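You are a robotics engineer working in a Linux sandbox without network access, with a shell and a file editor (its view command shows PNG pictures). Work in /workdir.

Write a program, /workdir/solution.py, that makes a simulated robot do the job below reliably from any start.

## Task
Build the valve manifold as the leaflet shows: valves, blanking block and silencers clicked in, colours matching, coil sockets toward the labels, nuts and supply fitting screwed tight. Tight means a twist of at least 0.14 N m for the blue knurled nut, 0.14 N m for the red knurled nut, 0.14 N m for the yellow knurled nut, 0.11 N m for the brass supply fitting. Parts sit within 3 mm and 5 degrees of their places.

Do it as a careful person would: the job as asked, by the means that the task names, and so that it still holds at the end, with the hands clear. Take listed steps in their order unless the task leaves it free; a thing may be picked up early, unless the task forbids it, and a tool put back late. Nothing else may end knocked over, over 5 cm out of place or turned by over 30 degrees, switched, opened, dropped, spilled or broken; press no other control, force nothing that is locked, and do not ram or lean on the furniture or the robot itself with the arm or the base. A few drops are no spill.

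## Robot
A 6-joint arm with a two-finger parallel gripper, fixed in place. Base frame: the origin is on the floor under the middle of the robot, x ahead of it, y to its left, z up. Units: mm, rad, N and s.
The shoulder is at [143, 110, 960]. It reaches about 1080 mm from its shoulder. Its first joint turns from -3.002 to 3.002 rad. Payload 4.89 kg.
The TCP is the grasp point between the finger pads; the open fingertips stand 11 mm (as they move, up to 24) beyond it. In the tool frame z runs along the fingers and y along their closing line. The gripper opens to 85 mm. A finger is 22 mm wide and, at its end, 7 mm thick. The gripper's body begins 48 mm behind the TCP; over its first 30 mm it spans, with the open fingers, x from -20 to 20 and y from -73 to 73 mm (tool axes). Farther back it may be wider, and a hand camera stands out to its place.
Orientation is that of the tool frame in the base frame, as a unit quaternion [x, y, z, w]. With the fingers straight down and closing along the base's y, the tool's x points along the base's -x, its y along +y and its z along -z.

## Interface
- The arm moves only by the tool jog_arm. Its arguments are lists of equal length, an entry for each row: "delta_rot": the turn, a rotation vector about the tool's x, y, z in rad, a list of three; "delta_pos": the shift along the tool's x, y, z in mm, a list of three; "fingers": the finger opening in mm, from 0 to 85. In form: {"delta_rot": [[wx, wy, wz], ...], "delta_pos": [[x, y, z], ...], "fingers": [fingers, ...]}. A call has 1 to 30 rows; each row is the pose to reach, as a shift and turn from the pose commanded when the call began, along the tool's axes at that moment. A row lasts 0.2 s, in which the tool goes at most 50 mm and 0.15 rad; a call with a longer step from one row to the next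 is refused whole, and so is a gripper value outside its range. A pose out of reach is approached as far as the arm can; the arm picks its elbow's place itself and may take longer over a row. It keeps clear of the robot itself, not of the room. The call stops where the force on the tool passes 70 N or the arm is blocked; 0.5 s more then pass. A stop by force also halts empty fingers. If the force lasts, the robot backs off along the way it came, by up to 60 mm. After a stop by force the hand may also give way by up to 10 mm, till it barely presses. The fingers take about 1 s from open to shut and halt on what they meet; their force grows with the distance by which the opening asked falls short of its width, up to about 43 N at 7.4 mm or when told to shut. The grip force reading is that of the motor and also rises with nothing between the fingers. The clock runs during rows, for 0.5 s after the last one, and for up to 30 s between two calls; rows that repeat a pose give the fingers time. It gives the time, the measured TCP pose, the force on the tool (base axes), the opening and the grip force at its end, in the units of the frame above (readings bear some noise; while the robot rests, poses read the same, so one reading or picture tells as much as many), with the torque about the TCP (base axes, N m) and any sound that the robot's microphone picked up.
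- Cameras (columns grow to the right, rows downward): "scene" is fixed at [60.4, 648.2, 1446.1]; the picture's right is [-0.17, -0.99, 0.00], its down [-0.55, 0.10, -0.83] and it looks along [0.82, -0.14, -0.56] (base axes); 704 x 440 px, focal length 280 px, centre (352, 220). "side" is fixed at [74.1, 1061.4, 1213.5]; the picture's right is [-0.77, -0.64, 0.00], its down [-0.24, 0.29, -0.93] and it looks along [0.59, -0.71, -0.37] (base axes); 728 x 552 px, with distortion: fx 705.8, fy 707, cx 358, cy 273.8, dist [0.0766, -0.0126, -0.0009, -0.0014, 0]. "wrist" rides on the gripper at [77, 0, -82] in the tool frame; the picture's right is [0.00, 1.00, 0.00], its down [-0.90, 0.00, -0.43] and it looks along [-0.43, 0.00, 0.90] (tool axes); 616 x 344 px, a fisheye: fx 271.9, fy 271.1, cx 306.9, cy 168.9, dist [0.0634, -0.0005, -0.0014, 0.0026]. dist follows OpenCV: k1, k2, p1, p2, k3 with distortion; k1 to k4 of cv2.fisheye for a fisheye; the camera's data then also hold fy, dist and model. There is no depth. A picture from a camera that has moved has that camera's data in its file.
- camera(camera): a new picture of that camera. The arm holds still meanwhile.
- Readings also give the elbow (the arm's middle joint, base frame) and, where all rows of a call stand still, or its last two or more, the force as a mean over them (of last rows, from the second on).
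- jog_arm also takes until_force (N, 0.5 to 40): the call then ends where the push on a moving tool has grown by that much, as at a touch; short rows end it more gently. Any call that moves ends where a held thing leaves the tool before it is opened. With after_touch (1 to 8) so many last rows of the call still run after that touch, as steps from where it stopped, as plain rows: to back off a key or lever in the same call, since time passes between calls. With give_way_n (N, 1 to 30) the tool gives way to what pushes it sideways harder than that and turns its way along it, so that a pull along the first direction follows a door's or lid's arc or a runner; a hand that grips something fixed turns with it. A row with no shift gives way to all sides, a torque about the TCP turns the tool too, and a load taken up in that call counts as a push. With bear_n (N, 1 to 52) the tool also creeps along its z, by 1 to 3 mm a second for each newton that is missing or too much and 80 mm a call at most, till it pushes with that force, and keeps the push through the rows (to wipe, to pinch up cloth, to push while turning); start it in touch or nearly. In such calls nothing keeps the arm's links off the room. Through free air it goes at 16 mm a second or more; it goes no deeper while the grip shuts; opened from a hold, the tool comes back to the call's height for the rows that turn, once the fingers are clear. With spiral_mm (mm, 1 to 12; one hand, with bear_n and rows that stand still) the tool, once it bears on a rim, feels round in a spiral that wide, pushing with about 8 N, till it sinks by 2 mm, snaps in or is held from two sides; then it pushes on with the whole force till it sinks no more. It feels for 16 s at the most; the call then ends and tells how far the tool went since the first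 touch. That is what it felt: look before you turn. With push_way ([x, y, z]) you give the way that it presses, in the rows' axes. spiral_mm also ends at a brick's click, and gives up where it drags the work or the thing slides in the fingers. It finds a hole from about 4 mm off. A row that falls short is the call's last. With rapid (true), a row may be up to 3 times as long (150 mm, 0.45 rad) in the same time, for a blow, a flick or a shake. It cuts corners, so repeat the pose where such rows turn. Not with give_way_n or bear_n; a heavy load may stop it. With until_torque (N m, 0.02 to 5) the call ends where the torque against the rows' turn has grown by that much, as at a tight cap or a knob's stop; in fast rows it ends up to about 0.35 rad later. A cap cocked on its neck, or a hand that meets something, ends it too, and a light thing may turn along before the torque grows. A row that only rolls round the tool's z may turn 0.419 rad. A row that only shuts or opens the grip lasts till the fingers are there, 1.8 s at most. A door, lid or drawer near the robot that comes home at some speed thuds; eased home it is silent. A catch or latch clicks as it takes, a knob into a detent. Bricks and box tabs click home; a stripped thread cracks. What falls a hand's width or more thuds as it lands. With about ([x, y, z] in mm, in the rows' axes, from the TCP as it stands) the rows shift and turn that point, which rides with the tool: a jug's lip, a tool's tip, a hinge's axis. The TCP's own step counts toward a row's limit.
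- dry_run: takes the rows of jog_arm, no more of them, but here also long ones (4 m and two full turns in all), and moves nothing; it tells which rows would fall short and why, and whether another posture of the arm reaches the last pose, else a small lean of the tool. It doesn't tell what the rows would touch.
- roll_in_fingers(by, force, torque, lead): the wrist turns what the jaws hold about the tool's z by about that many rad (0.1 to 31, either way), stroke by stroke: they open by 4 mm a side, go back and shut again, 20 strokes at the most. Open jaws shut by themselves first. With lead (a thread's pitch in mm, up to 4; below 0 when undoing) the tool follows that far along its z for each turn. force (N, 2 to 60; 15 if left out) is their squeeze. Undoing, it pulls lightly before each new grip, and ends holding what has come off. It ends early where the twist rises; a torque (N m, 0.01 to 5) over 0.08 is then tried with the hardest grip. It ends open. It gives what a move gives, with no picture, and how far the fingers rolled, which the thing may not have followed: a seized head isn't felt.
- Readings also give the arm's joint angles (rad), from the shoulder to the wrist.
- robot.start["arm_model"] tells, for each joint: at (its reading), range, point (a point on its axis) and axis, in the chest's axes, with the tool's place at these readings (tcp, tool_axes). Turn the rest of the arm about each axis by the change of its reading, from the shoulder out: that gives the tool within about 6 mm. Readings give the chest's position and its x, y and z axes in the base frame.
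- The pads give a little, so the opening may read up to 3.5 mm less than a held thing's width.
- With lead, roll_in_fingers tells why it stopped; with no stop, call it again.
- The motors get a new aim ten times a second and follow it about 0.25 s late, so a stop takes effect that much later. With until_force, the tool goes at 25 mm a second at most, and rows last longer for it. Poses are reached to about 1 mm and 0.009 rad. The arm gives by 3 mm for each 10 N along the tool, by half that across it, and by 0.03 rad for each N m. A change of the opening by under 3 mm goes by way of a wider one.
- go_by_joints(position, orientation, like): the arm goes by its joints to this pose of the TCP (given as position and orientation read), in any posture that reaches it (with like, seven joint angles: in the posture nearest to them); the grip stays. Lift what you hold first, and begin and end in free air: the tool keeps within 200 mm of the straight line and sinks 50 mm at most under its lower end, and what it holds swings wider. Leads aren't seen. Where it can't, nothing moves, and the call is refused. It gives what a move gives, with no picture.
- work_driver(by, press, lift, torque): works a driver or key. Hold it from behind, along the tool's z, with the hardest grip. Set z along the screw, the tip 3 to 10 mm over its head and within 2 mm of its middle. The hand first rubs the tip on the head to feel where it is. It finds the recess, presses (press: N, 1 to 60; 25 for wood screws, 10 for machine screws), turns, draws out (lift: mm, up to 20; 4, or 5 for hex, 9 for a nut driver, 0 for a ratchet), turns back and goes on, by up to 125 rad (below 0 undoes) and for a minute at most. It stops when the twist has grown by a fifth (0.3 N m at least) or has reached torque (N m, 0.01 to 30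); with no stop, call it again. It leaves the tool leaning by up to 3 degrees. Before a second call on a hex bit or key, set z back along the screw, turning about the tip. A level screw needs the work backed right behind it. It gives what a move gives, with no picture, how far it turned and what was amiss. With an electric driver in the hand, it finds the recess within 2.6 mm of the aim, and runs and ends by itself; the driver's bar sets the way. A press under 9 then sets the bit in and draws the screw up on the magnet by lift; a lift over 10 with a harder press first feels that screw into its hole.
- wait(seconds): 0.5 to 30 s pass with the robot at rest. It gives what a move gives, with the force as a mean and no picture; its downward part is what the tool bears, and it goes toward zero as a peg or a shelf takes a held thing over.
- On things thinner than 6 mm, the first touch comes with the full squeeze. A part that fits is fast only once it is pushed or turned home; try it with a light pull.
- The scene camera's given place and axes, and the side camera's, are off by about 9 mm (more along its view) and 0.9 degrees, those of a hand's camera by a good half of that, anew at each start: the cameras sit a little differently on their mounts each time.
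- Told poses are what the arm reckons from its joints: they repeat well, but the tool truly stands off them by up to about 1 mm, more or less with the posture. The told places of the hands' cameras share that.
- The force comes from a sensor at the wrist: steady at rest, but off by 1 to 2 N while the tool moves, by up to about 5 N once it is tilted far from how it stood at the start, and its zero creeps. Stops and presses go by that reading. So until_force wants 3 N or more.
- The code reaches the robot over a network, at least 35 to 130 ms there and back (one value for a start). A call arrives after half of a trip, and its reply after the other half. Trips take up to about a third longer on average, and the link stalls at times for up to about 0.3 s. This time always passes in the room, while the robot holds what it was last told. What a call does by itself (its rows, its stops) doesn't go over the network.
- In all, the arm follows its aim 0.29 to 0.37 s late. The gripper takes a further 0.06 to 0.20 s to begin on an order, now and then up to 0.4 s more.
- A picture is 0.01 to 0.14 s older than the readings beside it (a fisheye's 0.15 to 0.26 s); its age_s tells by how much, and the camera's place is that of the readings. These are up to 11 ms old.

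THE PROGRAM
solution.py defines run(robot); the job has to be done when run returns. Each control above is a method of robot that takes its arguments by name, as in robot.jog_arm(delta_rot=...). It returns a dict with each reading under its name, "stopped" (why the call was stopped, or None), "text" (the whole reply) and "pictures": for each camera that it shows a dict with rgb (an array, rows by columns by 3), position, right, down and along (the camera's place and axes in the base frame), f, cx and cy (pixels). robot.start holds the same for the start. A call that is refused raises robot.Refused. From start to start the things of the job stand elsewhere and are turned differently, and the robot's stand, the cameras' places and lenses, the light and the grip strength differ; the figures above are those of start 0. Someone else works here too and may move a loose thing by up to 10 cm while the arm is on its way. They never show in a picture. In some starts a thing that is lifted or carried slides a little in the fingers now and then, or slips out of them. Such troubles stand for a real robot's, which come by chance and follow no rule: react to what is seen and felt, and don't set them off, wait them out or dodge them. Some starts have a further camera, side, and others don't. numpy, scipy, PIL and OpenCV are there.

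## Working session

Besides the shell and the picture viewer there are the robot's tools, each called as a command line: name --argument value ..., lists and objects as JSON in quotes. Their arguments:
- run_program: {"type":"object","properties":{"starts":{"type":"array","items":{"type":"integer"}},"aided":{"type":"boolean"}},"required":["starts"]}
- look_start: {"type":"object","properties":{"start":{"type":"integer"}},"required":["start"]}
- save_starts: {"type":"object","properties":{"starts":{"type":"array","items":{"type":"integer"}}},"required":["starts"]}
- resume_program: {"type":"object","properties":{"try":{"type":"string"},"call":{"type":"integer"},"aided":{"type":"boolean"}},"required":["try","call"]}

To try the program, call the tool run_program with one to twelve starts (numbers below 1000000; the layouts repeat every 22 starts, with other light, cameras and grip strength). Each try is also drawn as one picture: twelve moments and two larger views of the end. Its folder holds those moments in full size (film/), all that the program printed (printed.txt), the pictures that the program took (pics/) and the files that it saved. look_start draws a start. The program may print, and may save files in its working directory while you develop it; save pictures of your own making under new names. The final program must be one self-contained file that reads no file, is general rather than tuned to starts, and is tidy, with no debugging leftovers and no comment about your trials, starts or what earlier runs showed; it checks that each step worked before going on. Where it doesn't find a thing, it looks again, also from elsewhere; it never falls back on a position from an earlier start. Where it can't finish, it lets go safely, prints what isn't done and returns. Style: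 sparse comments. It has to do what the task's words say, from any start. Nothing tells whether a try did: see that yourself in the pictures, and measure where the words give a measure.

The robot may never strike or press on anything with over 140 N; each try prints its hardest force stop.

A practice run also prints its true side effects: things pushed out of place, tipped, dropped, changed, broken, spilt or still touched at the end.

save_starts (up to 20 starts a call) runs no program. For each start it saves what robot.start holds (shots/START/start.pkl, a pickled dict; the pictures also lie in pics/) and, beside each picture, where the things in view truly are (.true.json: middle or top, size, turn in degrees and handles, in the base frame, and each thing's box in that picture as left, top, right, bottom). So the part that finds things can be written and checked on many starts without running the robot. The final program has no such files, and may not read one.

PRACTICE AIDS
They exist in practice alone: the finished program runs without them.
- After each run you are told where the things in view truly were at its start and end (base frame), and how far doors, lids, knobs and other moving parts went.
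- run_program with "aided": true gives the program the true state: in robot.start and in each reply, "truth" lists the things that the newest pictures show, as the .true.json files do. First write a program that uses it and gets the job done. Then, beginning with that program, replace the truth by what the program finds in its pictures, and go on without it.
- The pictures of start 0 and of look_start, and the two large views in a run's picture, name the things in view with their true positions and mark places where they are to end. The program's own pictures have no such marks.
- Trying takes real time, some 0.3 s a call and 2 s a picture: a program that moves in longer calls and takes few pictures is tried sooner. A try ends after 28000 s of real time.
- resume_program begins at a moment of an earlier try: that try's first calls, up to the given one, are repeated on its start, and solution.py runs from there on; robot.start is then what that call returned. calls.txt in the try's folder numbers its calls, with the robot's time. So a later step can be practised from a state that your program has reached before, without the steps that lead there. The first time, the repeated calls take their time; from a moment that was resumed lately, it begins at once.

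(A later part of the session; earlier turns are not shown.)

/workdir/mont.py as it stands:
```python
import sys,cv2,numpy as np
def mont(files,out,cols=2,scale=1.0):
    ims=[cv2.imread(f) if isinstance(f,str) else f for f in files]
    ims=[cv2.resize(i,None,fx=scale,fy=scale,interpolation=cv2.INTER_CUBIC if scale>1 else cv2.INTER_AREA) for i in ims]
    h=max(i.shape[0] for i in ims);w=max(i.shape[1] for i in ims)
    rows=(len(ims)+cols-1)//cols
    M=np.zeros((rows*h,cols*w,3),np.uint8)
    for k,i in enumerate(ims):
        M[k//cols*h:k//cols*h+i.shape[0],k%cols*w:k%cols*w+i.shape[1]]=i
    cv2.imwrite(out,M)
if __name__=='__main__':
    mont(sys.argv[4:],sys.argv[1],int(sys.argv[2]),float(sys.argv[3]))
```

run_program --starts '[0,11]' --aided true

```text
start 0: the program ran to its end; ended at 41 s after 24 calls; force stops 0; side effects: none; picture: runs/013_start0/film.png
truly, at the start (base frame, mm): black solenoid coil middle [534.0, 353.0, 754.0], turned 130.0 degrees; black solenoid coil middle [487.0, 65.0, 754.0], turned 133.0 degrees; black solenoid coil middle [537.0, 246.0, 754.0], turned 55.0 degrees; blue air valve middle [774.0, 331.0, 775.0], turned -49.0 degrees; blue knurled nut middle [557.0, -76.0, 746.0], turned -44.0 degrees; red air valve middle [637.0, 762.0, 772.0], turned -15.0 degrees; red knurled nut middle [889.0, 26.0, 746.0], turned 107.0 degrees; yellow air valve middle [482.0, 528.0, 772.0], turned 135.0 degrees; yellow knurled nut middle [477.0, 348.0, 746.0], turned -41.0 degrees; grey blanking block middle [529.0, 424.0, 749.0], turned 93.0 degrees; bronze silencer middle [609.0, 120.0, 761.0], turned 2.0 degrees; bronze silencer middle [519.0, -123.0, 761.0], turned 69.0 degrees; brass supply fitting middle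 [571.0, 299.0, 754.0], turned -106.0 degrees; white fitting block middle [555.0, 95.0, 749.0], turned -90.0 degrees; cream coil tray middle [690.0, 45.0, 745.0], turned -90.0 degrees
truly, at the end (base frame, mm): black solenoid coil middle [534.0, 353.0, 754.0], turned 130.0 degrees; black solenoid coil middle [487.0, 65.0, 754.0], turned 133.0 degrees; black solenoid coil middle [537.0, 246.0, 754.0], turned 55.0 degrees; blue air valve middle [774.0, 331.0, 775.0], turned -49.0 degrees; blue knurled nut middle [557.0, -76.0, 746.0], turned -44.0 degrees; red air valve middle [637.0, 762.0, 772.0], turned -15.0 degrees; red knurled nut middle [889.0, 26.0, 746.0], turned 107.0 degrees; yellow air valve middle [482.0, 528.0, 772.0], turned 135.0 degrees; yellow knurled nut middle [477.0, 348.0, 746.0], turned -41.0 degrees; grey blanking block middle [529.0, 424.0, 749.0], turned 93.0 degrees; bronze silencer middle [609.0, 120.0, 761.0], turned 2.0 degrees; bronze silencer middle [519.0, -123.0, 761.0], turned 69.0 degrees; brass supply fitting middle [571.0, 299.0, 754.0], turned -106.0 degrees; black valve tray middle [650.0, 615.0, 745.0], turned -90.0 degrees; leaflet middle [956.0, 326.0, 873.0], turned -97.0 degrees; white fitting block middle [555.0, 95.0, 749.0], turned -90.0 degrees
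(-420, -20, 300, 0) pulled 40 err [ 0.3  0.  -0.4] [ 0.     0.003 -0.003] off [0.2 0.4 0. ] 6.4 [2.28] 2.283
(-190, -20, 300, 0) pulled 0 err [ 0.8  0.2 -0.9] [ 0.     0.003 -0.003] off [0.5 0.3 0.3] 9.0 [2.06] 2.061
(-110, -10, 220, 20) pulled 0 err [ 0.7  1.  -0.6] [ 0.002 -0.004  0.001] off [ 0.8  0.4 -0. ] 11.5 [1.6] 1.595
(40, -20, 300, 0) pulled 0 err [ 0.9 -0.4  0.4] [0.001 0.001 0.005] off [ 0.6  0.5 -0.2] 14.2 [1.74] 1.737
(290, -20, 300, 0) pulled 0 err [ 0.2 -0.1 -0.4] [0.    0.003 0.005] off [0.1 0.4 0.2] 17.0 [1.33] 1.321
(60, -90, 230, 90) pulled 0 err [1.7 0.  1.8] [ 0.008 -0.004 -0.006] off [ 0.4  0.3 -0.3] 21.3 [0.26] 0.257
(420, -20, 300, 180) pulled 0 err [-0.9  0.2  0.6] [-0.    -0.006  0.002] off [ 0.6  0.8 -0.3] 25.5 [-1.77] -1.773
(190, -20, 300, 180) pulled 0 err [ 1.   0.4 -0. ] [-0.001  0.001 -0.001] off [0.6 0.8 0.4] 28.4 [-1.39] -1.395
(110, -30, 220, 160) pulled 0 err [ 0.  -0.2  0.3] [ 0.002  0.001 -0.003] off [ 0.5  0.6 -0.1] 30.9 [-0.94] -0.937
(-40, -20, 300, 180) pulled 0 err [-0.4  0.5 -0. ] [-0.003 -0.003 -0.002] off [ 0.6  0.9 -0.1] 33.6 [-1.08] -1.073
(-290, -20, 300, 180) pulled 60 err [-1.4 -0.7  0.8] [0.006 0.003 0.005] off [ 0.5  0.7 -0.2] 36.2 [-0.84] -0.85
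(-60, -70, 230, 90) pulled 0 err [0.5 0.1 0.4] [ 0.     0.006 -0.002] off [0.5 1.  0.2] 40.5 [0.41] 0.41

start 11: the program ran to its end; ended at 42 s after 24 calls; force stops 0; side effects: none; picture: runs/013_start11/film.png
truly, at the start (base frame, mm): black solenoid coil middle [364.0, -799.0, 758.0], turned 133.0 degrees; black solenoid coil middle [191.0, -981.0, 754.0], turned -76.0 degrees; black solenoid coil middle [152.0, -925.0, 754.0], turned -128.0 degrees; blue air valve middle [328.0, -561.0, 772.0], turned -44.0 degrees; blue knurled nut middle [293.0, -454.0, 746.0], turned 158.0 degrees; red air valve middle [599.0, -594.0, 752.0], turned -59.0 degrees; red knurled nut middle [319.0, -669.0, 752.0], turned -83.0 degrees; yellow air valve middle [441.0, -433.0, 772.0], turned -16.0 degrees; yellow knurled nut middle [371.0, -875.0, 746.0], turned 23.0 degrees; grey blanking block middle [741.0, -553.0, 749.0], turned 140.0 degrees; bronze silencer middle [364.0, -471.0, 761.0], turned 22.0 degrees; bronze silencer middle [48.0, -739.0, 761.0], turned 151.0 degrees; brass supply fitting middle [391.0, -394.0, 754.0], turned 56.0 degrees; white fitting block middle [177.0, -679.0, 749.0], turned -135.0 degrees
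truly, at the end (base frame, mm): black solenoid coil middle [364.0, -799.0, 758.0], turned 133.0 degrees; black solenoid coil middle [191.0, -981.0, 754.0], turned -76.0 degrees; black solenoid coil middle [152.0, -925.0, 754.0], turned -128.0 degrees; blue air valve middle [328.0, -561.0, 772.0], turned -44.0 degrees; blue knurled nut middle [293.0, -454.0, 746.0], turned 158.0 degrees; red air valve middle [599.0, -594.0, 752.0], turned -59.0 degrees; red knurled nut middle [319.0, -669.0, 752.0], turned -83.0 degrees; yellow air valve middle [441.0, -433.0, 772.0], turned -16.0 degrees; yellow knurled nut middle [371.0, -875.0, 746.0], turned 23.0 degrees; grey blanking block middle [741.0, -553.0, 749.0], turned 140.0 degrees; bronze silencer middle [364.0, -471.0, 761.0], turned 22.0 degrees; bronze silencer middle [48.0, -739.0, 761.0], turned 151.0 degrees; brass supply fitting middle [391.0, -394.0, 754.0], turned 56.0 degrees; black valve tray middle [612.0, -378.0, 745.0], turned -135.0 degrees; leaflet middle [565.0, -854.0, 873.0], turned -138.0 degrees; white fitting block middle [177.0, -679.0, 749.0], turned -135.0 degrees
(-420, -20, 300, 0) pulled 0 err [-0.3  2.  -0.1] [ 0.001 -0.002 -0.   ] off [-0.1  1.2 -0. ] 6.8 [1.66] 1.663
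(-190, -20, 300, 0) pulled 0 err [ 0.1 -0.6  0.5] [ 0.001 -0.002 -0.   ] off [-0.   1.2  0.1] 9.7 [1.32] 1.323
(-110, -10, 220, 20) pulled 0 err [-1.   0.2  0.4] [-0.002  0.003 -0.002] off [-0.1  1.4  0.4] 12.2 [0.89] 0.887
(40, -20, 300, 0) pulled 0 err [ 0.6 -0.9  0.2] [-0.003  0.003  0.002] off [0.  1.2 0.3] 14.9 [1.02] 1.018
(290, -20, 300, 0) pulled 0 err [ 0.1  0.4 -1.3] [ 0.003 -0.001  0.002] off [0.  0.9 0.5] 17.7 [0.77] 0.764
(60, -90, 230, 90) pulled 0 err [ 0.6 -0.2  0.9] [-0.002  0.001  0.   ] off [0.  1.3 0.4] 22.0 [-0.48] -0.478
(420, -20, 300, 180) pulled 0 err [-0.4 -0.5 -0.8] [ 0.004  0.006 -0.001] off [-0.1  1.5  0.3] 26.3 [-2.35] -2.356
(190, -20, 300, 180) pulled 0 err [ 0.2  0.  -0.8] [-0.004  0.    -0.001] off [0.  1.5 0.1] 29.2 [-2.12] -2.121
(110, -30, 220, 160) pulled 0 err [-0.1  0.5  0.1] [-0.    -0.008  0.001] off [-0.2  1.3  0.3] 31.7 [-1.67] -1.667
(-40, -20, 300, 180) pulled 0 err [-1.3 -0.2  0.6] [-0.006  0.004 -0.005] off [0.4 1.1 0.4] 34.4 [-1.81] -1.813
(-290, -20, 300, 180) pulled 0 err [-0.5  1.2  0.4] [0.004 0.002 0.004] off [0.2 1.1 0. ] 37.4 [-1.45] -1.452
(-60, -70, 230, 90) pulled 0 err [ 0.5 -0.2  0. ] [0.003 0.001 0.002] off [-0.1  1.2  0.3] 41.7 [-0.31] -0.314
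```

```bash
cd /workdir && sed -i '/print((x, y, z, h)/d' dev/survey0.py && cat src/[abc]_*.py dev/survey0.py > solution.py; python3 mont.py v/a.png 3 1.0 $(ls runs/013_start11/pics/*wrist.png | tail -12)
```

```text
(no output)
```

View /workdir/v/a.png

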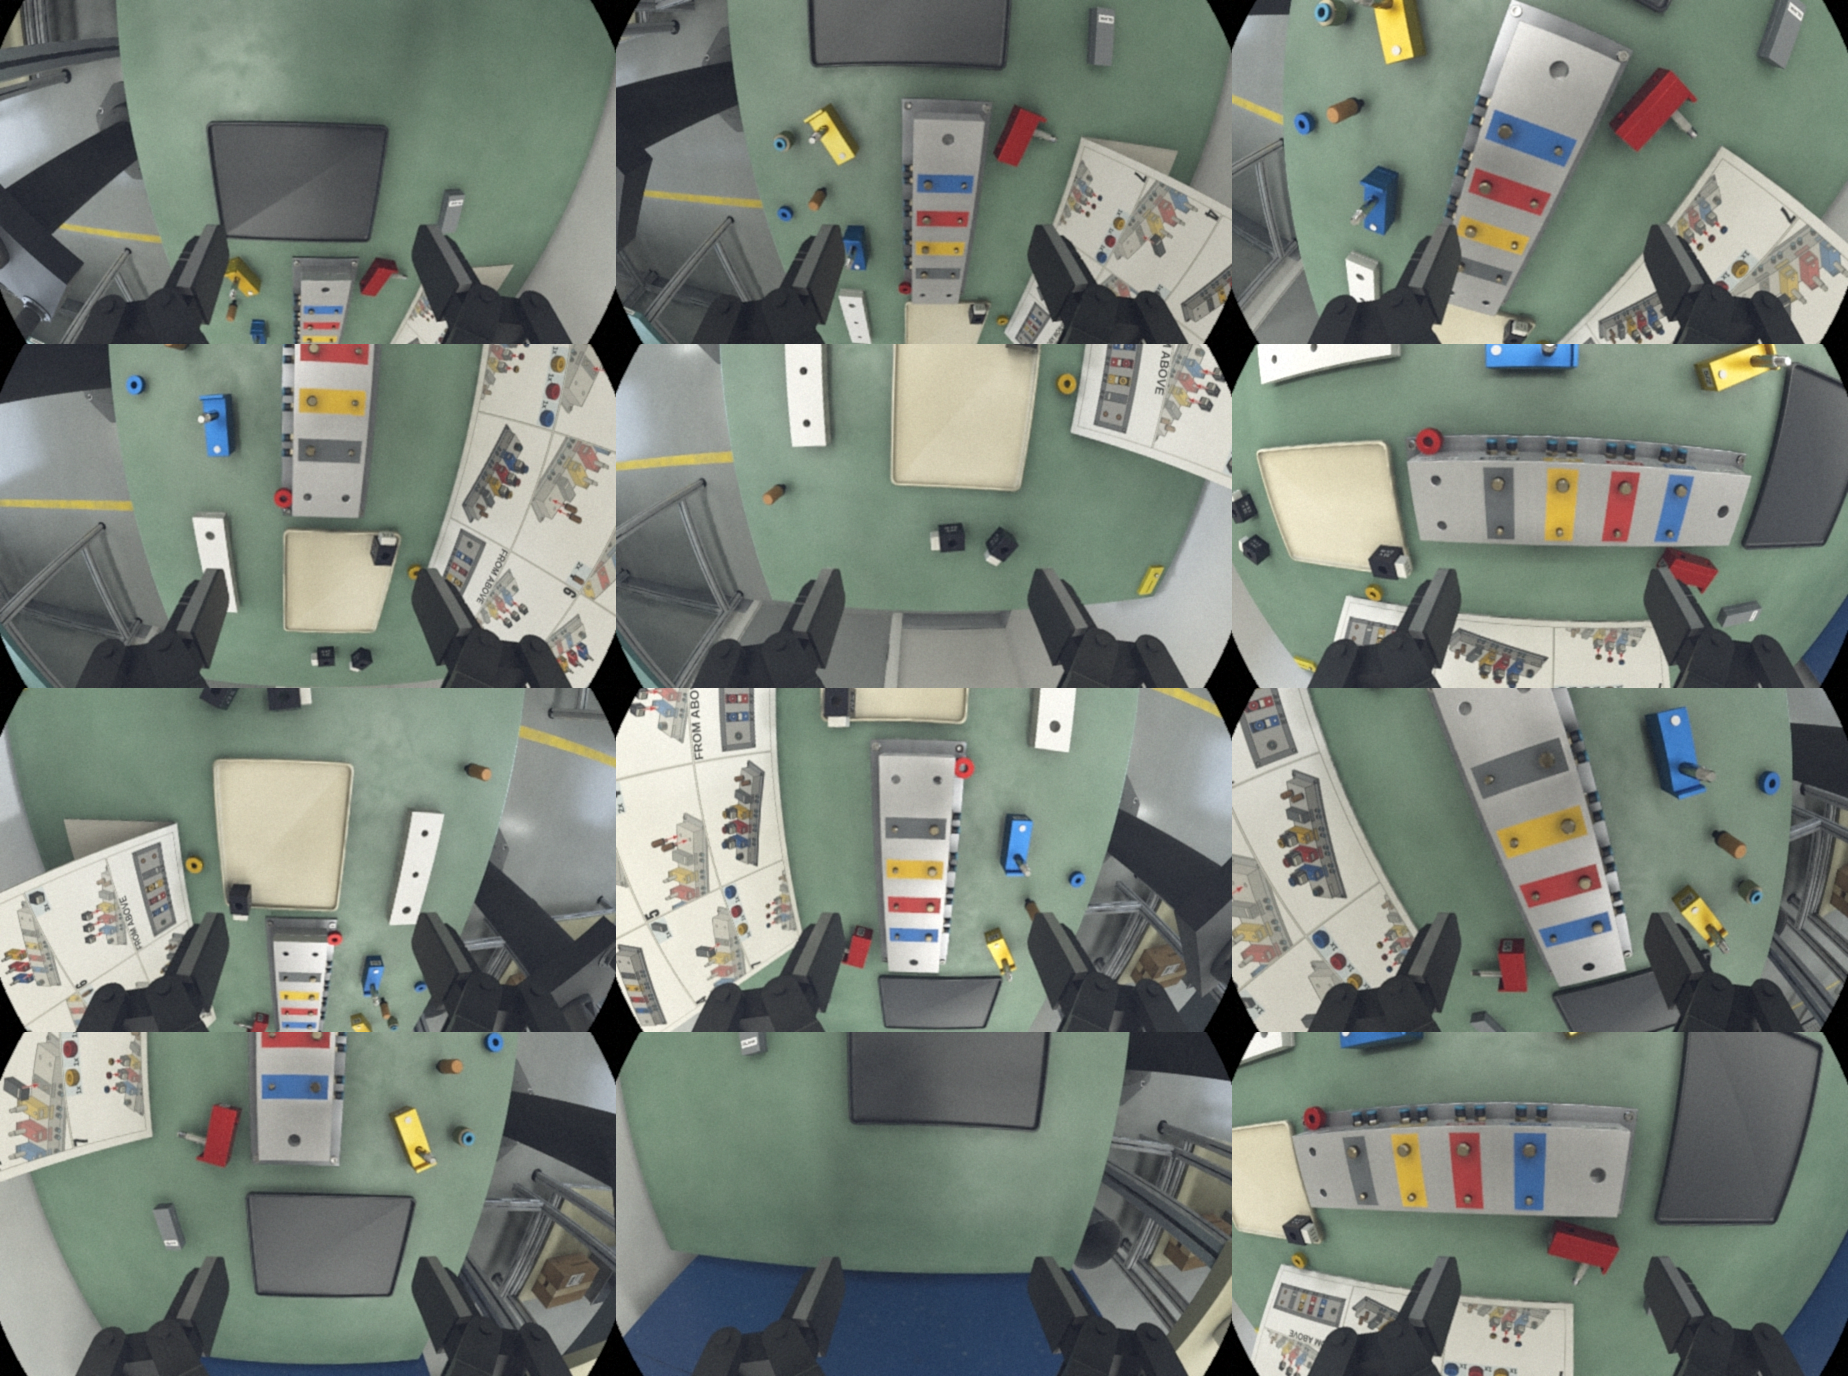

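run_program --starts '[1,2,3,4,6,10,13,15,16,18,19,20]' --aided true

```text
start 1: the program ran to its end; ended at 38 s after 24 calls; force stops 0; side effects: none; picture: runs/014_start1/film.png
truly, at the start (base frame, mm): black solenoid coil middle [567.0, -108.0, 754.0], turned -159.0 degrees; black solenoid coil middle [531.0, -42.0, 754.0], turned -147.0 degrees; black solenoid coil middle [883.0, -108.0, 754.0], turned 117.0 degrees; blue air valve middle [548.0, 518.0, 772.0], turned 137.0 degrees; blue knurled nut middle [838.0, 409.0, 746.0], turned -133.0 degrees; red air valve middle [643.0, 295.0, 772.0], turned -79.0 degrees; red knurled nut middle [836.0, 311.0, 746.0], turned -45.0 degrees; yellow air valve middle [636.0, 466.0, 772.0], turned -48.0 degrees; yellow knurled nut middle [573.0, 225.0, 746.0], turned 112.0 degrees; grey blanking block middle [719.0, 688.0, 753.0], turned -106.0 degrees; bronze silencer middle [884.0, 51.0, 761.0], turned -169.0 degrees; bronze silencer middle [531.0, 182.0, 761.0], turned -30.0 degrees; brass supply fitting middle [538.0, 438.0, 754.0], turned -127.0 degrees; white weighing cup middle [260.0, 910.0, 930.0], turned 0.0 degrees; yellow screw cup middle [140.0, 910.0, 930.0], turned 0.0 degrees
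truly, at the end (base frame, mm): black solenoid coil middle [567.0, -108.0, 754.0], turned -159.0 degrees; black solenoid coil middle [531.0, -42.0, 754.0], turned -147.0 degrees; black solenoid coil middle [883.0, -108.0, 754.0], turned 117.0 degrees; blue air valve middle [548.0, 518.0, 772.0], turned 137.0 degrees; blue knurled nut middle [838.0, 409.0, 746.0], turned -133.0 degrees; red air valve middle [643.0, 295.0, 772.0], turned -79.0 degrees; red knurled nut middle [836.0, 311.0, 746.0], turned -45.0 degrees; yellow air valve middle [636.0, 466.0, 772.0], turned -48.0 degrees; yellow knurled nut middle [573.0, 225.0, 746.0], turned 112.0 degrees; grey blanking block middle [719.0, 688.0, 753.0], turned -106.0 degrees; bronze silencer middle [884.0, 51.0, 761.0], turned -169.0 degrees; bronze silencer middle [531.0, 182.0, 761.0], turned -30.0 degrees; brass supply fitting middle [538.0, 438.0, 754.0], turned -127.0 degrees; leaflet middle [996.0, 304.0, 873.0], turned -86.0 degrees; black valve tray middle [727.0, 641.0, 745.0], turned -78.0 degrees; white fitting block middle [605.0, 95.0, 749.0], turned -90.0 degrees

start 2: the program crashed; ended at 0 s after 1 calls; force stops 0; side effects: none; picture: runs/014_start2/film.png
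truly, at the start (base frame, mm): black solenoid coil middle [898.0, -77.0, 754.0], turned -145.0 degrees; black solenoid coil middle [632.0, -2.0, 758.0], turned -111.0 degrees; black solenoid coil middle [793.0, 169.0, 754.0], turned 175.0 degrees; blue air valve middle [644.0, 550.0, 776.0], turned 3.0 degrees; blue knurled nut middle [888.0, -157.0, 746.0], turned 70.0 degrees; red air valve middle [568.0, 367.0, 772.0], turned -39.0 degrees; red knurled nut middle [582.0, -178.0, 746.0], turned 83.0 degrees; yellow air valve middle [558.0, 275.0, 772.0], turned -32.0 degrees; yellow knurled nut middle [549.0, 139.0, 746.0], turned -167.0 degrees; grey blanking block middle [772.0, 480.0, 749.0], turned 132.0 degrees; bronze silencer middle [605.0, 70.0, 761.0], turned -48.0 degrees; bronze silencer middle [701.0, 15.0, 765.0], turned -121.0 degrees; brass supply fitting middle [794.0, -2.0, 751.0], turned 90.0 degrees; white fitting block middle [555.0, -5.0, 749.0], turned -90.0 degrees; cream coil tray middle [690.0, -55.0, 745.0], turned -90.0 degrees
truly, at the end (base frame, mm): black solenoid coil middle [898.0, -77.0, 754.0], turned -145.0 degrees; black solenoid coil middle [632.0, -2.0, 758.0], turned -111.0 degrees; black solenoid coil middle [793.0, 169.0, 754.0], turned 175.0 degrees; blue air valve middle [644.0, 550.0, 776.0], turned 3.0 degrees; blue knurled nut middle [888.0, -157.0, 746.0], turned 70.0 degrees; red air valve middle [568.0, 367.0, 772.0], turned -39.0 degrees; red knurled nut middle [582.0, -178.0, 746.0], turned 83.0 degrees; yellow air valve middle [558.0, 275.0, 772.0], turned -32.0 degrees; yellow knurled nut middle [549.0, 139.0, 746.0], turned -167.0 degrees; grey blanking block middle [772.0, 480.0, 749.0], turned 132.0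 degrees; bronze silencer middle [605.0, 70.0, 761.0], turned -48.0 degrees; bronze silencer middle [701.0, 15.0, 765.0], turned -121.0 degrees; brass supply fitting middle [794.0, -2.0, 751.0], turned 90.0 degrees; white fitting block middle [555.0, -5.0, 749.0], turned -90.0 degrees; cream coil tray middle [690.0, -55.0, 745.0], turned -90.0 degrees
Traceback (most recent call last):
  File "solution.py", line 572, in run
    arm.follow(path)
    ~~~~~~~~~~^^^^^^
  File "solution.py", line 354, in follow
    stopped = self.jog(poses[:n])
  File "solution.py", line 341, in jog
    stopped = self.note(self.robot.jog_arm(
                        ~~~~~~~~~~~~~~~~~~^
Refused: row 22 steps farther than a row can; nothing moved

start 3: the program ran to its end; ended at 39 s after 24 calls; force stops 0; side effects: none; picture: runs/014_start3/film.png
truly, at the start (base frame, mm): black solenoid coil middle [503.0, 264.0, 754.0], turned 58.0 degrees; black solenoid coil middle [506.0, -127.0, 754.0], turned 118.0 degrees; black solenoid coil middle [487.0, -60.0, 754.0], turned 97.0 degrees; blue air valve middle [521.0, 401.0, 772.0], turned -128.0 degrees; blue knurled nut middle [775.0, -147.0, 746.0], turned -156.0 degrees; red air valve middle [624.0, 564.0, 776.0], turned -129.0 degrees; red knurled nut middle [717.0, -147.0, 746.0], turned -21.0 degrees; yellow air valve middle [771.0, 260.0, 775.0], turned -132.0 degrees; yellow knurled nut middle [572.0, 235.0, 746.0], turned 127.0 degrees; grey blanking block middle [783.0, 361.0, 749.0], turned 22.0 degrees; bronze silencer middle [471.0, 112.0, 761.0], turned -38.0 degrees; bronze silencer middle [504.0, 210.0, 761.0], turned -74.0 degrees; brass supply fitting middle [571.0, -99.0, 754.0], turned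 -7.0 degrees; black valve tray middle [669.0, 598.0, 745.0], turned -82.0 degrees
truly, at the end (base frame, mm): black solenoid coil middle [503.0, 264.0, 754.0], turned 58.0 degrees; black solenoid coil middle [506.0, -127.0, 754.0], turned 118.0 degrees; black solenoid coil middle [487.0, -60.0, 754.0], turned 97.0 degrees; blue air valve middle [521.0, 401.0, 772.0], turned -128.0 degrees; blue knurled nut middle [775.0, -147.0, 746.0], turned -156.0 degrees; red air valve middle [624.0, 564.0, 776.0], turned -129.0 degrees; red knurled nut middle [717.0, -147.0, 746.0], turned -21.0 degrees; yellow air valve middle [771.0, 260.0, 775.0], turned -132.0 degrees; yellow knurled nut middle [572.0, 235.0, 746.0], turned 127.0 degrees; grey blanking block middle [783.0, 361.0, 749.0], turned 22.0 degrees; bronze silencer middle [471.0, 112.0, 761.0], turned -38.0 degrees; bronze silencer middle [504.0, 210.0, 761.0], turned -74.0 degrees; brass supply fitting middle [571.0, -99.0, 754.0], turned -7.0 degrees; leaflet middle [959.0, 201.0, 873.0], turned -85.0 degrees; white fitting block middle [555.0, 45.0, 749.0], turned -90.0 degrees; black valve tray middle [669.0, 598.0, 745.0], turned -82.0 degrees

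start 4: the program ran to its end; ended at 39 s after 24 calls; force stops 0; side effects: none; picture: runs/014_start4/film.png
truly, at the start (base frame, mm): black solenoid coil middle [963.0, 244.0, 754.0], turned -20.0 degrees; black solenoid coil middle [722.0, 144.0, 754.0], turned -143.0 degrees; black solenoid coil middle [781.0, -67.0, 758.0], turned -37.0 degrees; blue air valve middle [651.0, 250.0, 772.0], turned -41.0 degrees; blue knurled nut middle [652.0, 112.0, 746.0], turned -160.0 degrees; red air valve middle [743.0, 360.0, 772.0], turned 21.0 degrees; red knurled nut middle [613.0, -48.0, 746.0], turned 113.0 degrees; yellow air valve middle [648.0, 478.0, 772.0], turned -98.0 degrees; yellow knurled nut middle [750.0, 268.0, 746.0], turned 89.0 degrees; grey blanking block middle [673.0, 374.0, 749.0], turned -142.0 degrees; bronze silencer middle [1003.0, -65.0, 761.0], turned 62.0 degrees; bronze silencer middle [958.0, -85.0, 761.0], turned 128.0 degrees; brass supply fitting middle [636.0, 58.0, 754.0], turned 3.0 degrees; white fitting block middle [705.0, -5.0, 749.0], turned -90.0 degrees
truly, at the end (base frame, mm): black solenoid coil middle [963.0, 244.0, 754.0], turned -20.0 degrees; black solenoid coil middle [722.0, 144.0, 754.0], turned -143.0 degrees; black solenoid coil middle [781.0, -67.0, 758.0], turned -37.0 degrees; blue air valve middle [651.0, 250.0, 772.0], turned -41.0 degrees; blue knurled nut middle [652.0, 112.0, 746.0], turned -160.0 degrees; red air valve middle [743.0, 360.0, 772.0], turned 21.0 degrees; red knurled nut middle [613.0, -48.0, 746.0], turned 113.0 degrees; yellow air valve middle [648.0, 478.0, 772.0], turned -98.0 degrees; yellow knurled nut middle [750.0, 268.0, 746.0], turned 89.0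 degrees; grey blanking block middle [673.0, 374.0, 749.0], turned -142.0 degrees; bronze silencer middle [1003.0, -65.0, 761.0], turned 62.0 degrees; bronze silencer middle [958.0, -85.0, 761.0], turned 128.0 degrees; brass supply fitting middle [636.0, 58.0, 754.0], turned 3.0 degrees; leaflet middle [1098.0, 225.0, 873.0], turned -89.0 degrees; black valve tray middle [800.0, 515.0, 745.0], turned -90.0 degrees; white fitting block middle [705.0, -5.0, 749.0], turned -90.0 degrees

start 6: the program ran to its end; ended at 37 s after 24 calls; force stops 0; side effects: none; picture: runs/014_start6/film.png
truly, at the start (base frame, mm): black solenoid coil middle [592.0, 3.0, 754.0], turned -37.0 degrees; black solenoid coil middle [733.0, 144.0, 758.0], turned 99.0 degrees; black solenoid coil middle [804.0, 113.0, 757.0], turned -3.0 degrees; blue air valve middle [876.0, 547.0, 772.0], turned -166.0 degrees; blue knurled nut middle [623.0, -70.0, 746.0], turned -162.0 degrees; red air valve middle [811.0, 727.0, 772.0], turned -90.0 degrees; red knurled nut middle [880.0, 254.0, 746.0], turned 1.0 degrees; yellow air valve middle [878.0, 463.0, 772.0], turned 151.0 degrees; yellow knurled nut middle [690.0, 193.0, 746.0], turned 158.0 degrees; grey blanking block middle [658.0, 420.0, 749.0], turned 68.0 degrees; bronze silencer middle [723.0, 7.0, 765.0], turned -12.0 degrees; bronze silencer middle [814.0, -83.0, 765.0], turned 147.0 degrees; brass supply fitting middle [675.0, 363.0, 754.0], turned -163.0 degrees
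truly, at the end (base frame, mm): black solenoid coil middle [592.0, 3.0, 754.0], turned -37.0 degrees; black solenoid coil middle [733.0, 144.0, 758.0], turned 99.0 degrees; black solenoid coil middle [804.0, 113.0, 757.0], turned -3.0 degrees; blue air valve middle [876.0, 547.0, 772.0], turned -166.0 degrees; blue knurled nut middle [623.0, -70.0, 746.0], turned -162.0 degrees; red air valve middle [811.0, 727.0, 772.0], turned -90.0 degrees; red knurled nut middle [880.0, 254.0, 746.0], turned 1.0 degrees; yellow air valve middle [878.0, 463.0, 772.0], turned 151.0 degrees; yellow knurled nut middle [690.0, 193.0, 746.0], turned 158.0 degrees; grey blanking block middle [658.0, 420.0, 749.0], turned 68.0 degrees; bronze silencer middle [723.0, 7.0, 765.0], turned -12.0 degrees; bronze silencer middle [814.0, -83.0, 765.0], turned 147.0 degrees; brass supply fitting middle [675.0, 363.0, 754.0], turned -163.0 degrees; black valve tray middle [750.0, 565.0, 745.0], turned -90.0 degrees; leaflet middle [1073.0, 268.0, 873.0], turned -100.0 degrees; white fitting block middle [655.0, 45.0, 749.0], turned -90.0 degrees

start 10: the program ran to its end; ended at 40 s after 24 calls; force stops 0; side effects: none; picture: runs/014_start10/film.png
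truly, at the start (base frame, mm): black solenoid coil middle [561.0, 241.0, 754.0], turned 70.0 degrees; black solenoid coil middle [531.0, 161.0, 754.0], turned -77.0 degrees; black solenoid coil middle [955.0, -85.0, 754.0], turned -148.0 degrees; blue air valve middle [644.0, 434.0, 752.0], turned 157.0 degrees; blue knurled nut middle [541.0, 13.0, 746.0], turned -104.0 degrees; red air valve middle [576.0, 462.0, 772.0], turned -40.0 degrees; red knurled nut middle [703.0, 58.0, 750.0], turned -177.0 degrees; yellow air valve middle [668.0, 775.0, 772.0], turned -35.0 degrees; yellow knurled nut middle [609.0, 343.0, 746.0], turned -34.0 degrees; grey blanking block middle [566.0, 568.0, 749.0], turned 108.0 degrees; bronze silencer middle [657.0, 288.0, 761.0], turned 13.0 degrees; bronze silencer middle [740.0, 87.0, 765.0], turned -91.0 degrees; brass supply fitting middle [802.0, -74.0, 754.0], turned -66.0 degrees
truly, at the end (base frame, mm): black solenoid coil middle [561.0, 241.0, 754.0], turned 70.0 degrees; black solenoid coil middle [531.0, 161.0, 754.0], turned -77.0 degrees; black solenoid coil middle [955.0, -85.0, 754.0], turned -148.0 degrees; blue air valve middle [644.0, 434.0, 752.0], turned 157.0 degrees; blue knurled nut middle [541.0, 13.0, 746.0], turned -104.0 degrees; red air valve middle [576.0, 462.0, 772.0], turned -40.0 degrees; red knurled nut middle [703.0, 58.0, 750.0], turned -177.0 degrees; yellow air valve middle [668.0, 775.0, 772.0], turned -35.0 degrees; yellow knurled nut middle [609.0, 343.0, 746.0], turned -34.0 degrees; grey blanking block middle [566.0, 568.0, 749.0], turned 108.0 degrees; bronze silencer middle [657.0, 288.0, 761.0], turned 13.0 degrees; bronze silencer middle [740.0, 87.0, 765.0], turned -91.0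 degrees; brass supply fitting middle [802.0, -74.0, 754.0], turned -66.0 degrees; leaflet middle [1003.0, 376.0, 873.0], turned -89.0 degrees; black valve tray middle [715.0, 646.0, 745.0], turned -99.0 degrees; white fitting block middle [605.0, 95.0, 749.0], turned -90.0 degrees

start 13: the program ran to its end; ended at 42 s after 24 calls; force stops 0; side effects: none; picture: runs/014_start13/film.png
truly, at the start (base frame, mm): black solenoid coil middle [760.0, 218.0, 757.0], turned -118.0 degrees; black solenoid coil middle [882.0, -46.0, 754.0], turned -114.0 degrees; black solenoid coil middle [800.0, 33.0, 754.0], turned -170.0 degrees; blue air valve middle [525.0, 214.0, 772.0], turned -15.0 degrees; blue knurled nut middle [872.0, -197.0, 746.0], turned -90.0 degrees; red air valve middle [581.0, 394.0, 772.0], turned -86.0 degrees; red knurled nut middle [623.0, 73.0, 746.0], turned -141.0 degrees; yellow air valve middle [769.0, 139.0, 774.0], turned 168.0 degrees; yellow knurled nut middle [468.0, 110.0, 746.0], turned -170.0 degrees; grey blanking block middle [788.0, 322.0, 749.0], turned -23.0 degrees; bronze silencer middle [659.0, -211.0, 761.0], turned -171.0 degrees; bronze silencer middle [634.0, -64.0, 765.0], turned -165.0 degrees; brass supply fitting middle [594.0, 126.0, 754.0], turned -6.0 degrees; white fitting block middle [555.0, -5.0, 749.0], turned -90.0 degrees; cream coil tray middle [690.0, -55.0, 745.0], turned -90.0 degrees
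truly, at the end (base frame, mm): black solenoid coil middle [760.0, 218.0, 757.0], turned -118.0 degrees; black solenoid coil middle [882.0, -46.0, 754.0], turned -114.0 degrees; black solenoid coil middle [800.0, 33.0, 754.0], turned -170.0 degrees; blue air valve middle [525.0, 214.0, 772.0], turned -15.0 degrees; blue knurled nut middle [872.0, -197.0, 746.0], turned -90.0 degrees; red air valve middle [581.0, 394.0, 772.0], turned -86.0 degrees; red knurled nut middle [623.0, 73.0, 746.0], turned -141.0 degrees; yellow air valve middle [769.0, 139.0, 774.0], turned 168.0 degrees; yellow knurled nut middle [468.0, 110.0, 746.0], turned -170.0 degrees; grey blanking block middle [788.0, 322.0, 749.0], turned -23.0 degrees; bronze silencer middle [659.0, -211.0, 761.0], turned -171.0 degrees; bronze silencer middle [634.0, -64.0, 765.0], turned -165.0 degrees; brass supply fitting middle [594.0, 126.0, 754.0], turned -6.0 degrees; leaflet middle [949.0, 220.0, 873.0], turned -96.0 degrees; black valve tray middle [650.0, 515.0, 745.0], turned -90.0 degrees; white fitting block middle [555.0, -5.0, 749.0], turned -90.0 degrees

start 15: the program ran to its end; ended at 41 s after 24 calls; force stops 0; side effects: none; picture: runs/014_start15/film.png
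truly, at the start (base frame, mm): black solenoid coil middle [755.0, -80.0, 754.0], turned -136.0 degrees; black solenoid coil middle [468.0, 247.0, 754.0], turned 82.0 degrees; black solenoid coil middle [840.0, 151.0, 754.0], turned -88.0 degrees; blue air valve middle [515.0, 373.0, 772.0], turned 57.0 degrees; blue knurled nut middle [469.0, 26.0, 746.0], turned 6.0 degrees; red air valve middle [488.0, 645.0, 772.0], turned -42.0 degrees; red knurled nut middle [493.0, 113.0, 746.0], turned -138.0 degrees; yellow air valve middle [602.0, 399.0, 772.0], turned -37.0 degrees; yellow knurled nut middle [557.0, 531.0, 746.0], turned -135.0 degrees; grey blanking block middle [503.0, 554.0, 749.0], turned 166.0 degrees; bronze silencer middle [591.0, 339.0, 761.0], turned 124.0 degrees; bronze silencer middle [767.0, 317.0, 748.0], turned -105.0 degrees; brass supply fitting middle [539.0, 267.0, 754.0], turned 112.0 degrees; white fitting block middle [555.0, 145.0, 749.0], turned -90.0 degrees; cream coil tray middle [690.0, 95.0, 745.0], turned -90.0 degrees
truly, at the end (base frame, mm): black solenoid coil middle [755.0, -80.0, 754.0], turned -136.0 degrees; black solenoid coil middle [468.0, 247.0, 754.0], turned 82.0 degrees; black solenoid coil middle [840.0, 151.0, 754.0], turned -88.0 degrees; blue air valve middle [515.0, 373.0, 772.0], turned 57.0 degrees; blue knurled nut middle [469.0, 26.0, 746.0], turned 6.0 degrees; red air valve middle [488.0, 645.0, 772.0], turned -42.0 degrees; red knurled nut middle [493.0, 113.0, 746.0], turned -138.0 degrees; yellow air valve middle [602.0, 399.0, 772.0], turned -37.0 degrees; yellow knurled nut middle [557.0, 531.0, 746.0], turned -135.0 degrees; grey blanking block middle [503.0, 554.0, 749.0], turned 166.0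 degrees; bronze silencer middle [591.0, 339.0, 761.0], turned 124.0 degrees; bronze silencer middle [767.0, 317.0, 748.0], turned -105.0 degrees; brass supply fitting middle [539.0, 267.0, 754.0], turned 112.0 degrees; leaflet middle [919.0, 435.0, 873.0], turned -99.0 degrees; black valve tray middle [650.0, 665.0, 745.0], turned -90.0 degrees; white fitting block middle [555.0, 145.0, 749.0], turned -90.0 degrees

start 16: the program ran to its end; ended at 39 s after 24 calls; force stops 0; side effects: none; picture: runs/014_start16/film.png
truly, at the start (base frame, mm): black solenoid coil middle [635.0, -39.0, 754.0], turned 32.0 degrees; black solenoid coil middle [992.0, -199.0, 754.0], turned 116.0 degrees; black solenoid coil middle [880.0, -87.0, 758.0], turned 177.0 degrees; blue air valve middle [653.0, 289.0, 772.0], turned 20.0 degrees; blue knurled nut middle [923.0, 84.0, 746.0], turned 136.0 degrees; red air valve middle [914.0, 230.0, 775.0], turned -28.0 degrees; red knurled nut middle [642.0, 207.0, 746.0], turned -122.0 degrees; yellow air valve middle [634.0, 539.0, 772.0], turned -26.0 degrees; yellow knurled nut middle [720.0, 219.0, 746.0], turned 16.0 degrees; grey blanking block middle [644.0, 416.0, 749.0], turned 162.0 degrees; bronze silencer middle [671.0, 153.0, 761.0], turned 121.0 degrees; bronze silencer middle [729.0, 143.0, 761.0], turned -139.0 degrees; brass supply fitting middle [885.0, -150.0, 758.0], turned 124.0 degrees; white fitting block middle [705.0, -55.0, 749.0], turned -90.0 degrees; cream coil tray middle [851.0, -109.0, 745.0], turned -82.0 degrees
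truly, at the end (base frame, mm): black solenoid coil middle [635.0, -39.0, 754.0], turned 32.0 degrees; black solenoid coil middle [992.0, -199.0, 754.0], turned 116.0 degrees; black solenoid coil middle [880.0, -87.0, 758.0], turned 177.0 degrees; blue air valve middle [653.0, 289.0, 772.0], turned 20.0 degrees; blue knurled nut middle [923.0, 84.0, 746.0], turned 136.0 degrees; red air valve middle [914.0, 230.0, 775.0], turned -28.0 degrees; red knurled nut middle [642.0, 207.0, 746.0], turned -122.0 degrees; yellow air valve middle [634.0, 539.0, 772.0], turned -26.0 degrees; yellow knurled nut middle [720.0, 219.0, 746.0], turned 16.0 degrees; grey blanking block middle [644.0, 416.0, 749.0], turned 162.0 degrees; bronze silencer middle [671.0, 153.0, 761.0], turned 121.0 degrees; bronze silencer middle [729.0, 143.0, 761.0], turned -139.0 degrees; brass supply fitting middle [885.0, -150.0, 758.0], turned 124.0 degrees; black valve tray middle [800.0, 465.0, 745.0], turned -90.0 degrees; leaflet middle [1073.0, 76.0, 873.0], turned -84.0 degrees; white fitting block middle [705.0, -55.0, 749.0], turned -90.0 degrees

start 18: the program ran to its end; ended at 38 s after 24 calls; force stops 0; side effects: none; picture: runs/014_start18/film.png
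truly, at the start (base frame, mm): black solenoid coil middle [559.0, -48.0, 754.0], turned 168.0 degrees; black solenoid coil middle [377.0, -286.0, 754.0], turned 21.0 degrees; black solenoid coil middle [572.0, -468.0, 754.0], turned -177.0 degrees; blue air valve middle [671.0, 138.0, 772.0], turned -10.0 degrees; blue knurled nut middle [816.0, -151.0, 746.0], turned 66.0 degrees; red air valve middle [1056.0, -79.0, 772.0], turned -119.0 degrees; red knurled nut middle [421.0, -428.0, 746.0], turned -86.0 degrees; yellow air valve middle [630.0, 21.0, 772.0], turned 9.0 degrees; yellow knurled nut middle [349.0, -377.0, 746.0], turned -157.0 degrees; grey blanking block middle [780.0, 230.0, 749.0], turned -117.0 degrees; bronze silencer middle [450.0, -99.0, 761.0], turned 2.0 degrees; bronze silencer middle [506.0, -356.0, 765.0], turned 29.0 degrees; brass supply fitting middle [730.0, -214.0, 751.0], turned 70.0 degrees; white fitting block middle [460.0, -184.0, 749.0], turned -135.0 degrees; cream coil tray middle [535.0, -309.0, 745.0], turned -129.0 degrees
truly, at the end (base frame, mm): black solenoid coil middle [559.0, -48.0, 754.0], turned 168.0 degrees; black solenoid coil middle [377.0, -286.0, 754.0], turned 21.0 degrees; black solenoid coil middle [572.0, -468.0, 754.0], turned -177.0 degrees; blue air valve middle [671.0, 138.0, 772.0], turned -10.0 degrees; blue knurled nut middle [816.0, -151.0, 746.0], turned 66.0 degrees; red air valve middle [1056.0, -79.0, 772.0], turned -119.0 degrees; red knurled nut middle [421.0, -428.0, 746.0], turned -86.0 degrees; yellow air valve middle [630.0, 21.0, 772.0], turned 9.0 degrees; yellow knurled nut middle [349.0, -377.0, 746.0], turned -157.0 degrees; grey blanking block middle [780.0, 230.0, 749.0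], turned -117.0 degrees; bronze silencer middle [450.0, -99.0, 761.0], turned 2.0 degrees; bronze silencer middle [506.0, -356.0, 765.0], turned 29.0 degrees; brass supply fitting middle [730.0, -214.0, 751.0], turned 70.0 degrees; leaflet middle [895.0, -294.0, 873.0], turned -127.0 degrees; black valve tray middle [894.0, 117.0, 745.0], turned -135.0 degrees; cream coil tray middle [535.0, -309.0, 745.0], turned -129.0 degrees

start 19: the program ran to its end; ended at 40 s after 24 calls; force stops 0; side effects: none; picture: runs/014_start19/film.png
truly, at the start (base frame, mm): black solenoid coil middle [302.0, -494.0, 754.0], turned -120.0 degrees; black solenoid coil middle [485.0, -210.0, 754.0], turned -74.0 degrees; black solenoid coil middle [301.0, -401.0, 754.0], turned -133.0 degrees; blue air valve middle [857.0, 104.0, 772.0], turned 68.0 degrees; blue knurled nut middle [439.0, -673.0, 746.0], turned -46.0 degrees; red air valve middle [1020.0, -8.0, 772.0], turned -94.0 degrees; red knurled nut middle [770.0, -291.0, 750.0], turned 160.0 degrees; yellow air valve middle [547.0, -177.0, 772.0], turned -145.0 degrees; yellow knurled nut middle [613.0, -215.0, 746.0], turned -65.0 degrees; grey blanking block middle [831.0, -269.0, 749.0], turned -137.0 degrees; bronze silencer middle [579.0, -254.0, 761.0], turned 171.0 degrees; bronze silencer middle [653.0, -190.0, 761.0], turned -158.0 degrees; brass supply fitting middle [399.0, -274.0, 754.0], turned 126.0 degrees; white weighing cup middle [757.0, 460.0, 930.0], turned -45.0 degrees; yellow screw cup middle [672.0, 544.0, 930.0], turned -45.0 degrees
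truly, at the end (base frame, mm): black solenoid coil middle [302.0, -494.0, 754.0], turned -120.0 degrees; black solenoid coil middle [485.0, -210.0, 754.0], turned -74.0 degrees; black solenoid coil middle [301.0, -401.0, 754.0], turned -133.0 degrees; blue air valve middle [857.0, 104.0, 772.0], turned 68.0 degrees; blue knurled nut middle [439.0, -673.0, 746.0], turned -46.0 degrees; red air valve middle [1020.0, -8.0, 772.0], turned -94.0 degrees; red knurled nut middle [770.0, -291.0, 750.0], turned 160.0 degrees; yellow air valve middle [547.0, -177.0, 772.0], turned -145.0 degrees; yellow knurled nut middle [613.0, -215.0, 746.0], turned -65.0 degrees; grey blanking block middle [831.0, -269.0, 749.0], turned -137.0 degrees; bronze silencer middle [579.0, -254.0, 761.0], turned 171.0 degrees; bronze silencer middle [653.0, -190.0, 761.0], turned -158.0 degrees; brass supply fitting middle [399.0, -274.0, 754.0], turned 126.0 degrees; leaflet middle [918.0, -450.0, 873.0], turned -123.0 degrees; black valve tray middle [859.0, -60.0, 745.0], turned -135.0 degrees; white fitting block middle [424.0, -361.0, 749.0], turned -135.0 degrees

start 20: the program ran to its end; ended at 38 s after 24 calls; force stops 0; side effects: none; picture: runs/014_start20/film.png
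truly, at the start (base frame, mm): black solenoid coil middle [728.0, 403.0, 754.0], turned -38.0 degrees; black solenoid coil middle [543.0, 278.0, 754.0], turned 127.0 degrees; black solenoid coil middle [787.0, -69.0, 754.0], turned -78.0 degrees; blue air valve middle [450.0, 374.0, 772.0], turned 3.0 degrees; blue knurled nut middle [497.0, 204.0, 746.0], turned 104.0 degrees; red air valve middle [556.0, 559.0, 776.0], turned 111.0 degrees; red knurled nut middle [444.0, 43.0, 746.0], turned 97.0 degrees; yellow air valve middle [530.0, 701.0, 772.0], turned -111.0 degrees; yellow knurled nut middle [494.0, 338.0, 746.0], turned 26.0 degrees; grey blanking block middle [441.0, 537.0, 749.0], turned 90.0 degrees; bronze silencer middle [570.0, -107.0, 761.0], turned 166.0 degrees; bronze silencer middle [516.0, 166.0, 761.0], turned 77.0 degrees; brass supply fitting middle [693.0, 304.0, 760.0], turned 126.0 degrees; white fitting block middle [505.0, 45.0, 749.0], turned -90.0 degrees; cream coil tray middle [640.0, -5.0, 745.0], turned -90.0 degrees
truly, at the end (base frame, mm): black solenoid coil middle [728.0, 403.0, 754.0], turned -38.0 degrees; black solenoid coil middle [543.0, 278.0, 754.0], turned 127.0 degrees; black solenoid coil middle [787.0, -69.0, 754.0], turned -78.0 degrees; blue air valve middle [450.0, 374.0, 772.0], turned 3.0 degrees; blue knurled nut middle [497.0, 204.0, 746.0], turned 104.0 degrees; red air valve middle [556.0, 559.0, 776.0], turned 111.0 degrees; red knurled nut middle [444.0, 43.0, 746.0], turned 97.0 degrees; yellow air valve middle [530.0, 701.0, 772.0], turned -111.0 degrees; yellow knurled nut middle [494.0, 338.0, 746.0], turned 26.0 degrees; grey blanking block middle [441.0, 537.0, 749.0], turned 90.0 degrees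; bronze silencer middle [570.0, -107.0, 761.0], turned 166.0 degrees; bronze silencer middle [516.0, 166.0, 761.0], turned 77.0 degrees; brass supply fitting middle [693.0, 304.0, 760.0], turned 126.0 degrees; leaflet middle [901.0, 323.0, 873.0], turned -97.0 degrees; black valve tray middle [600.0, 565.0, 745.0], turned -90.0 degrees; white fitting block middle [505.0, 45.0, 749.0], turned -90.0 degrees
```

```bash
ls /workdir/runs
```

```text
003_start17
004_start17
005_start17
006_start17
007_start17
008_start17
009_start17
010_start17
011_start17
012_start17
013_start0
013_start11
014_start1
014_start10
014_start13
014_start15
014_start16
014_start18
014_start19
014_start2
014_start20
014_start3
014_start4
014_start6
```

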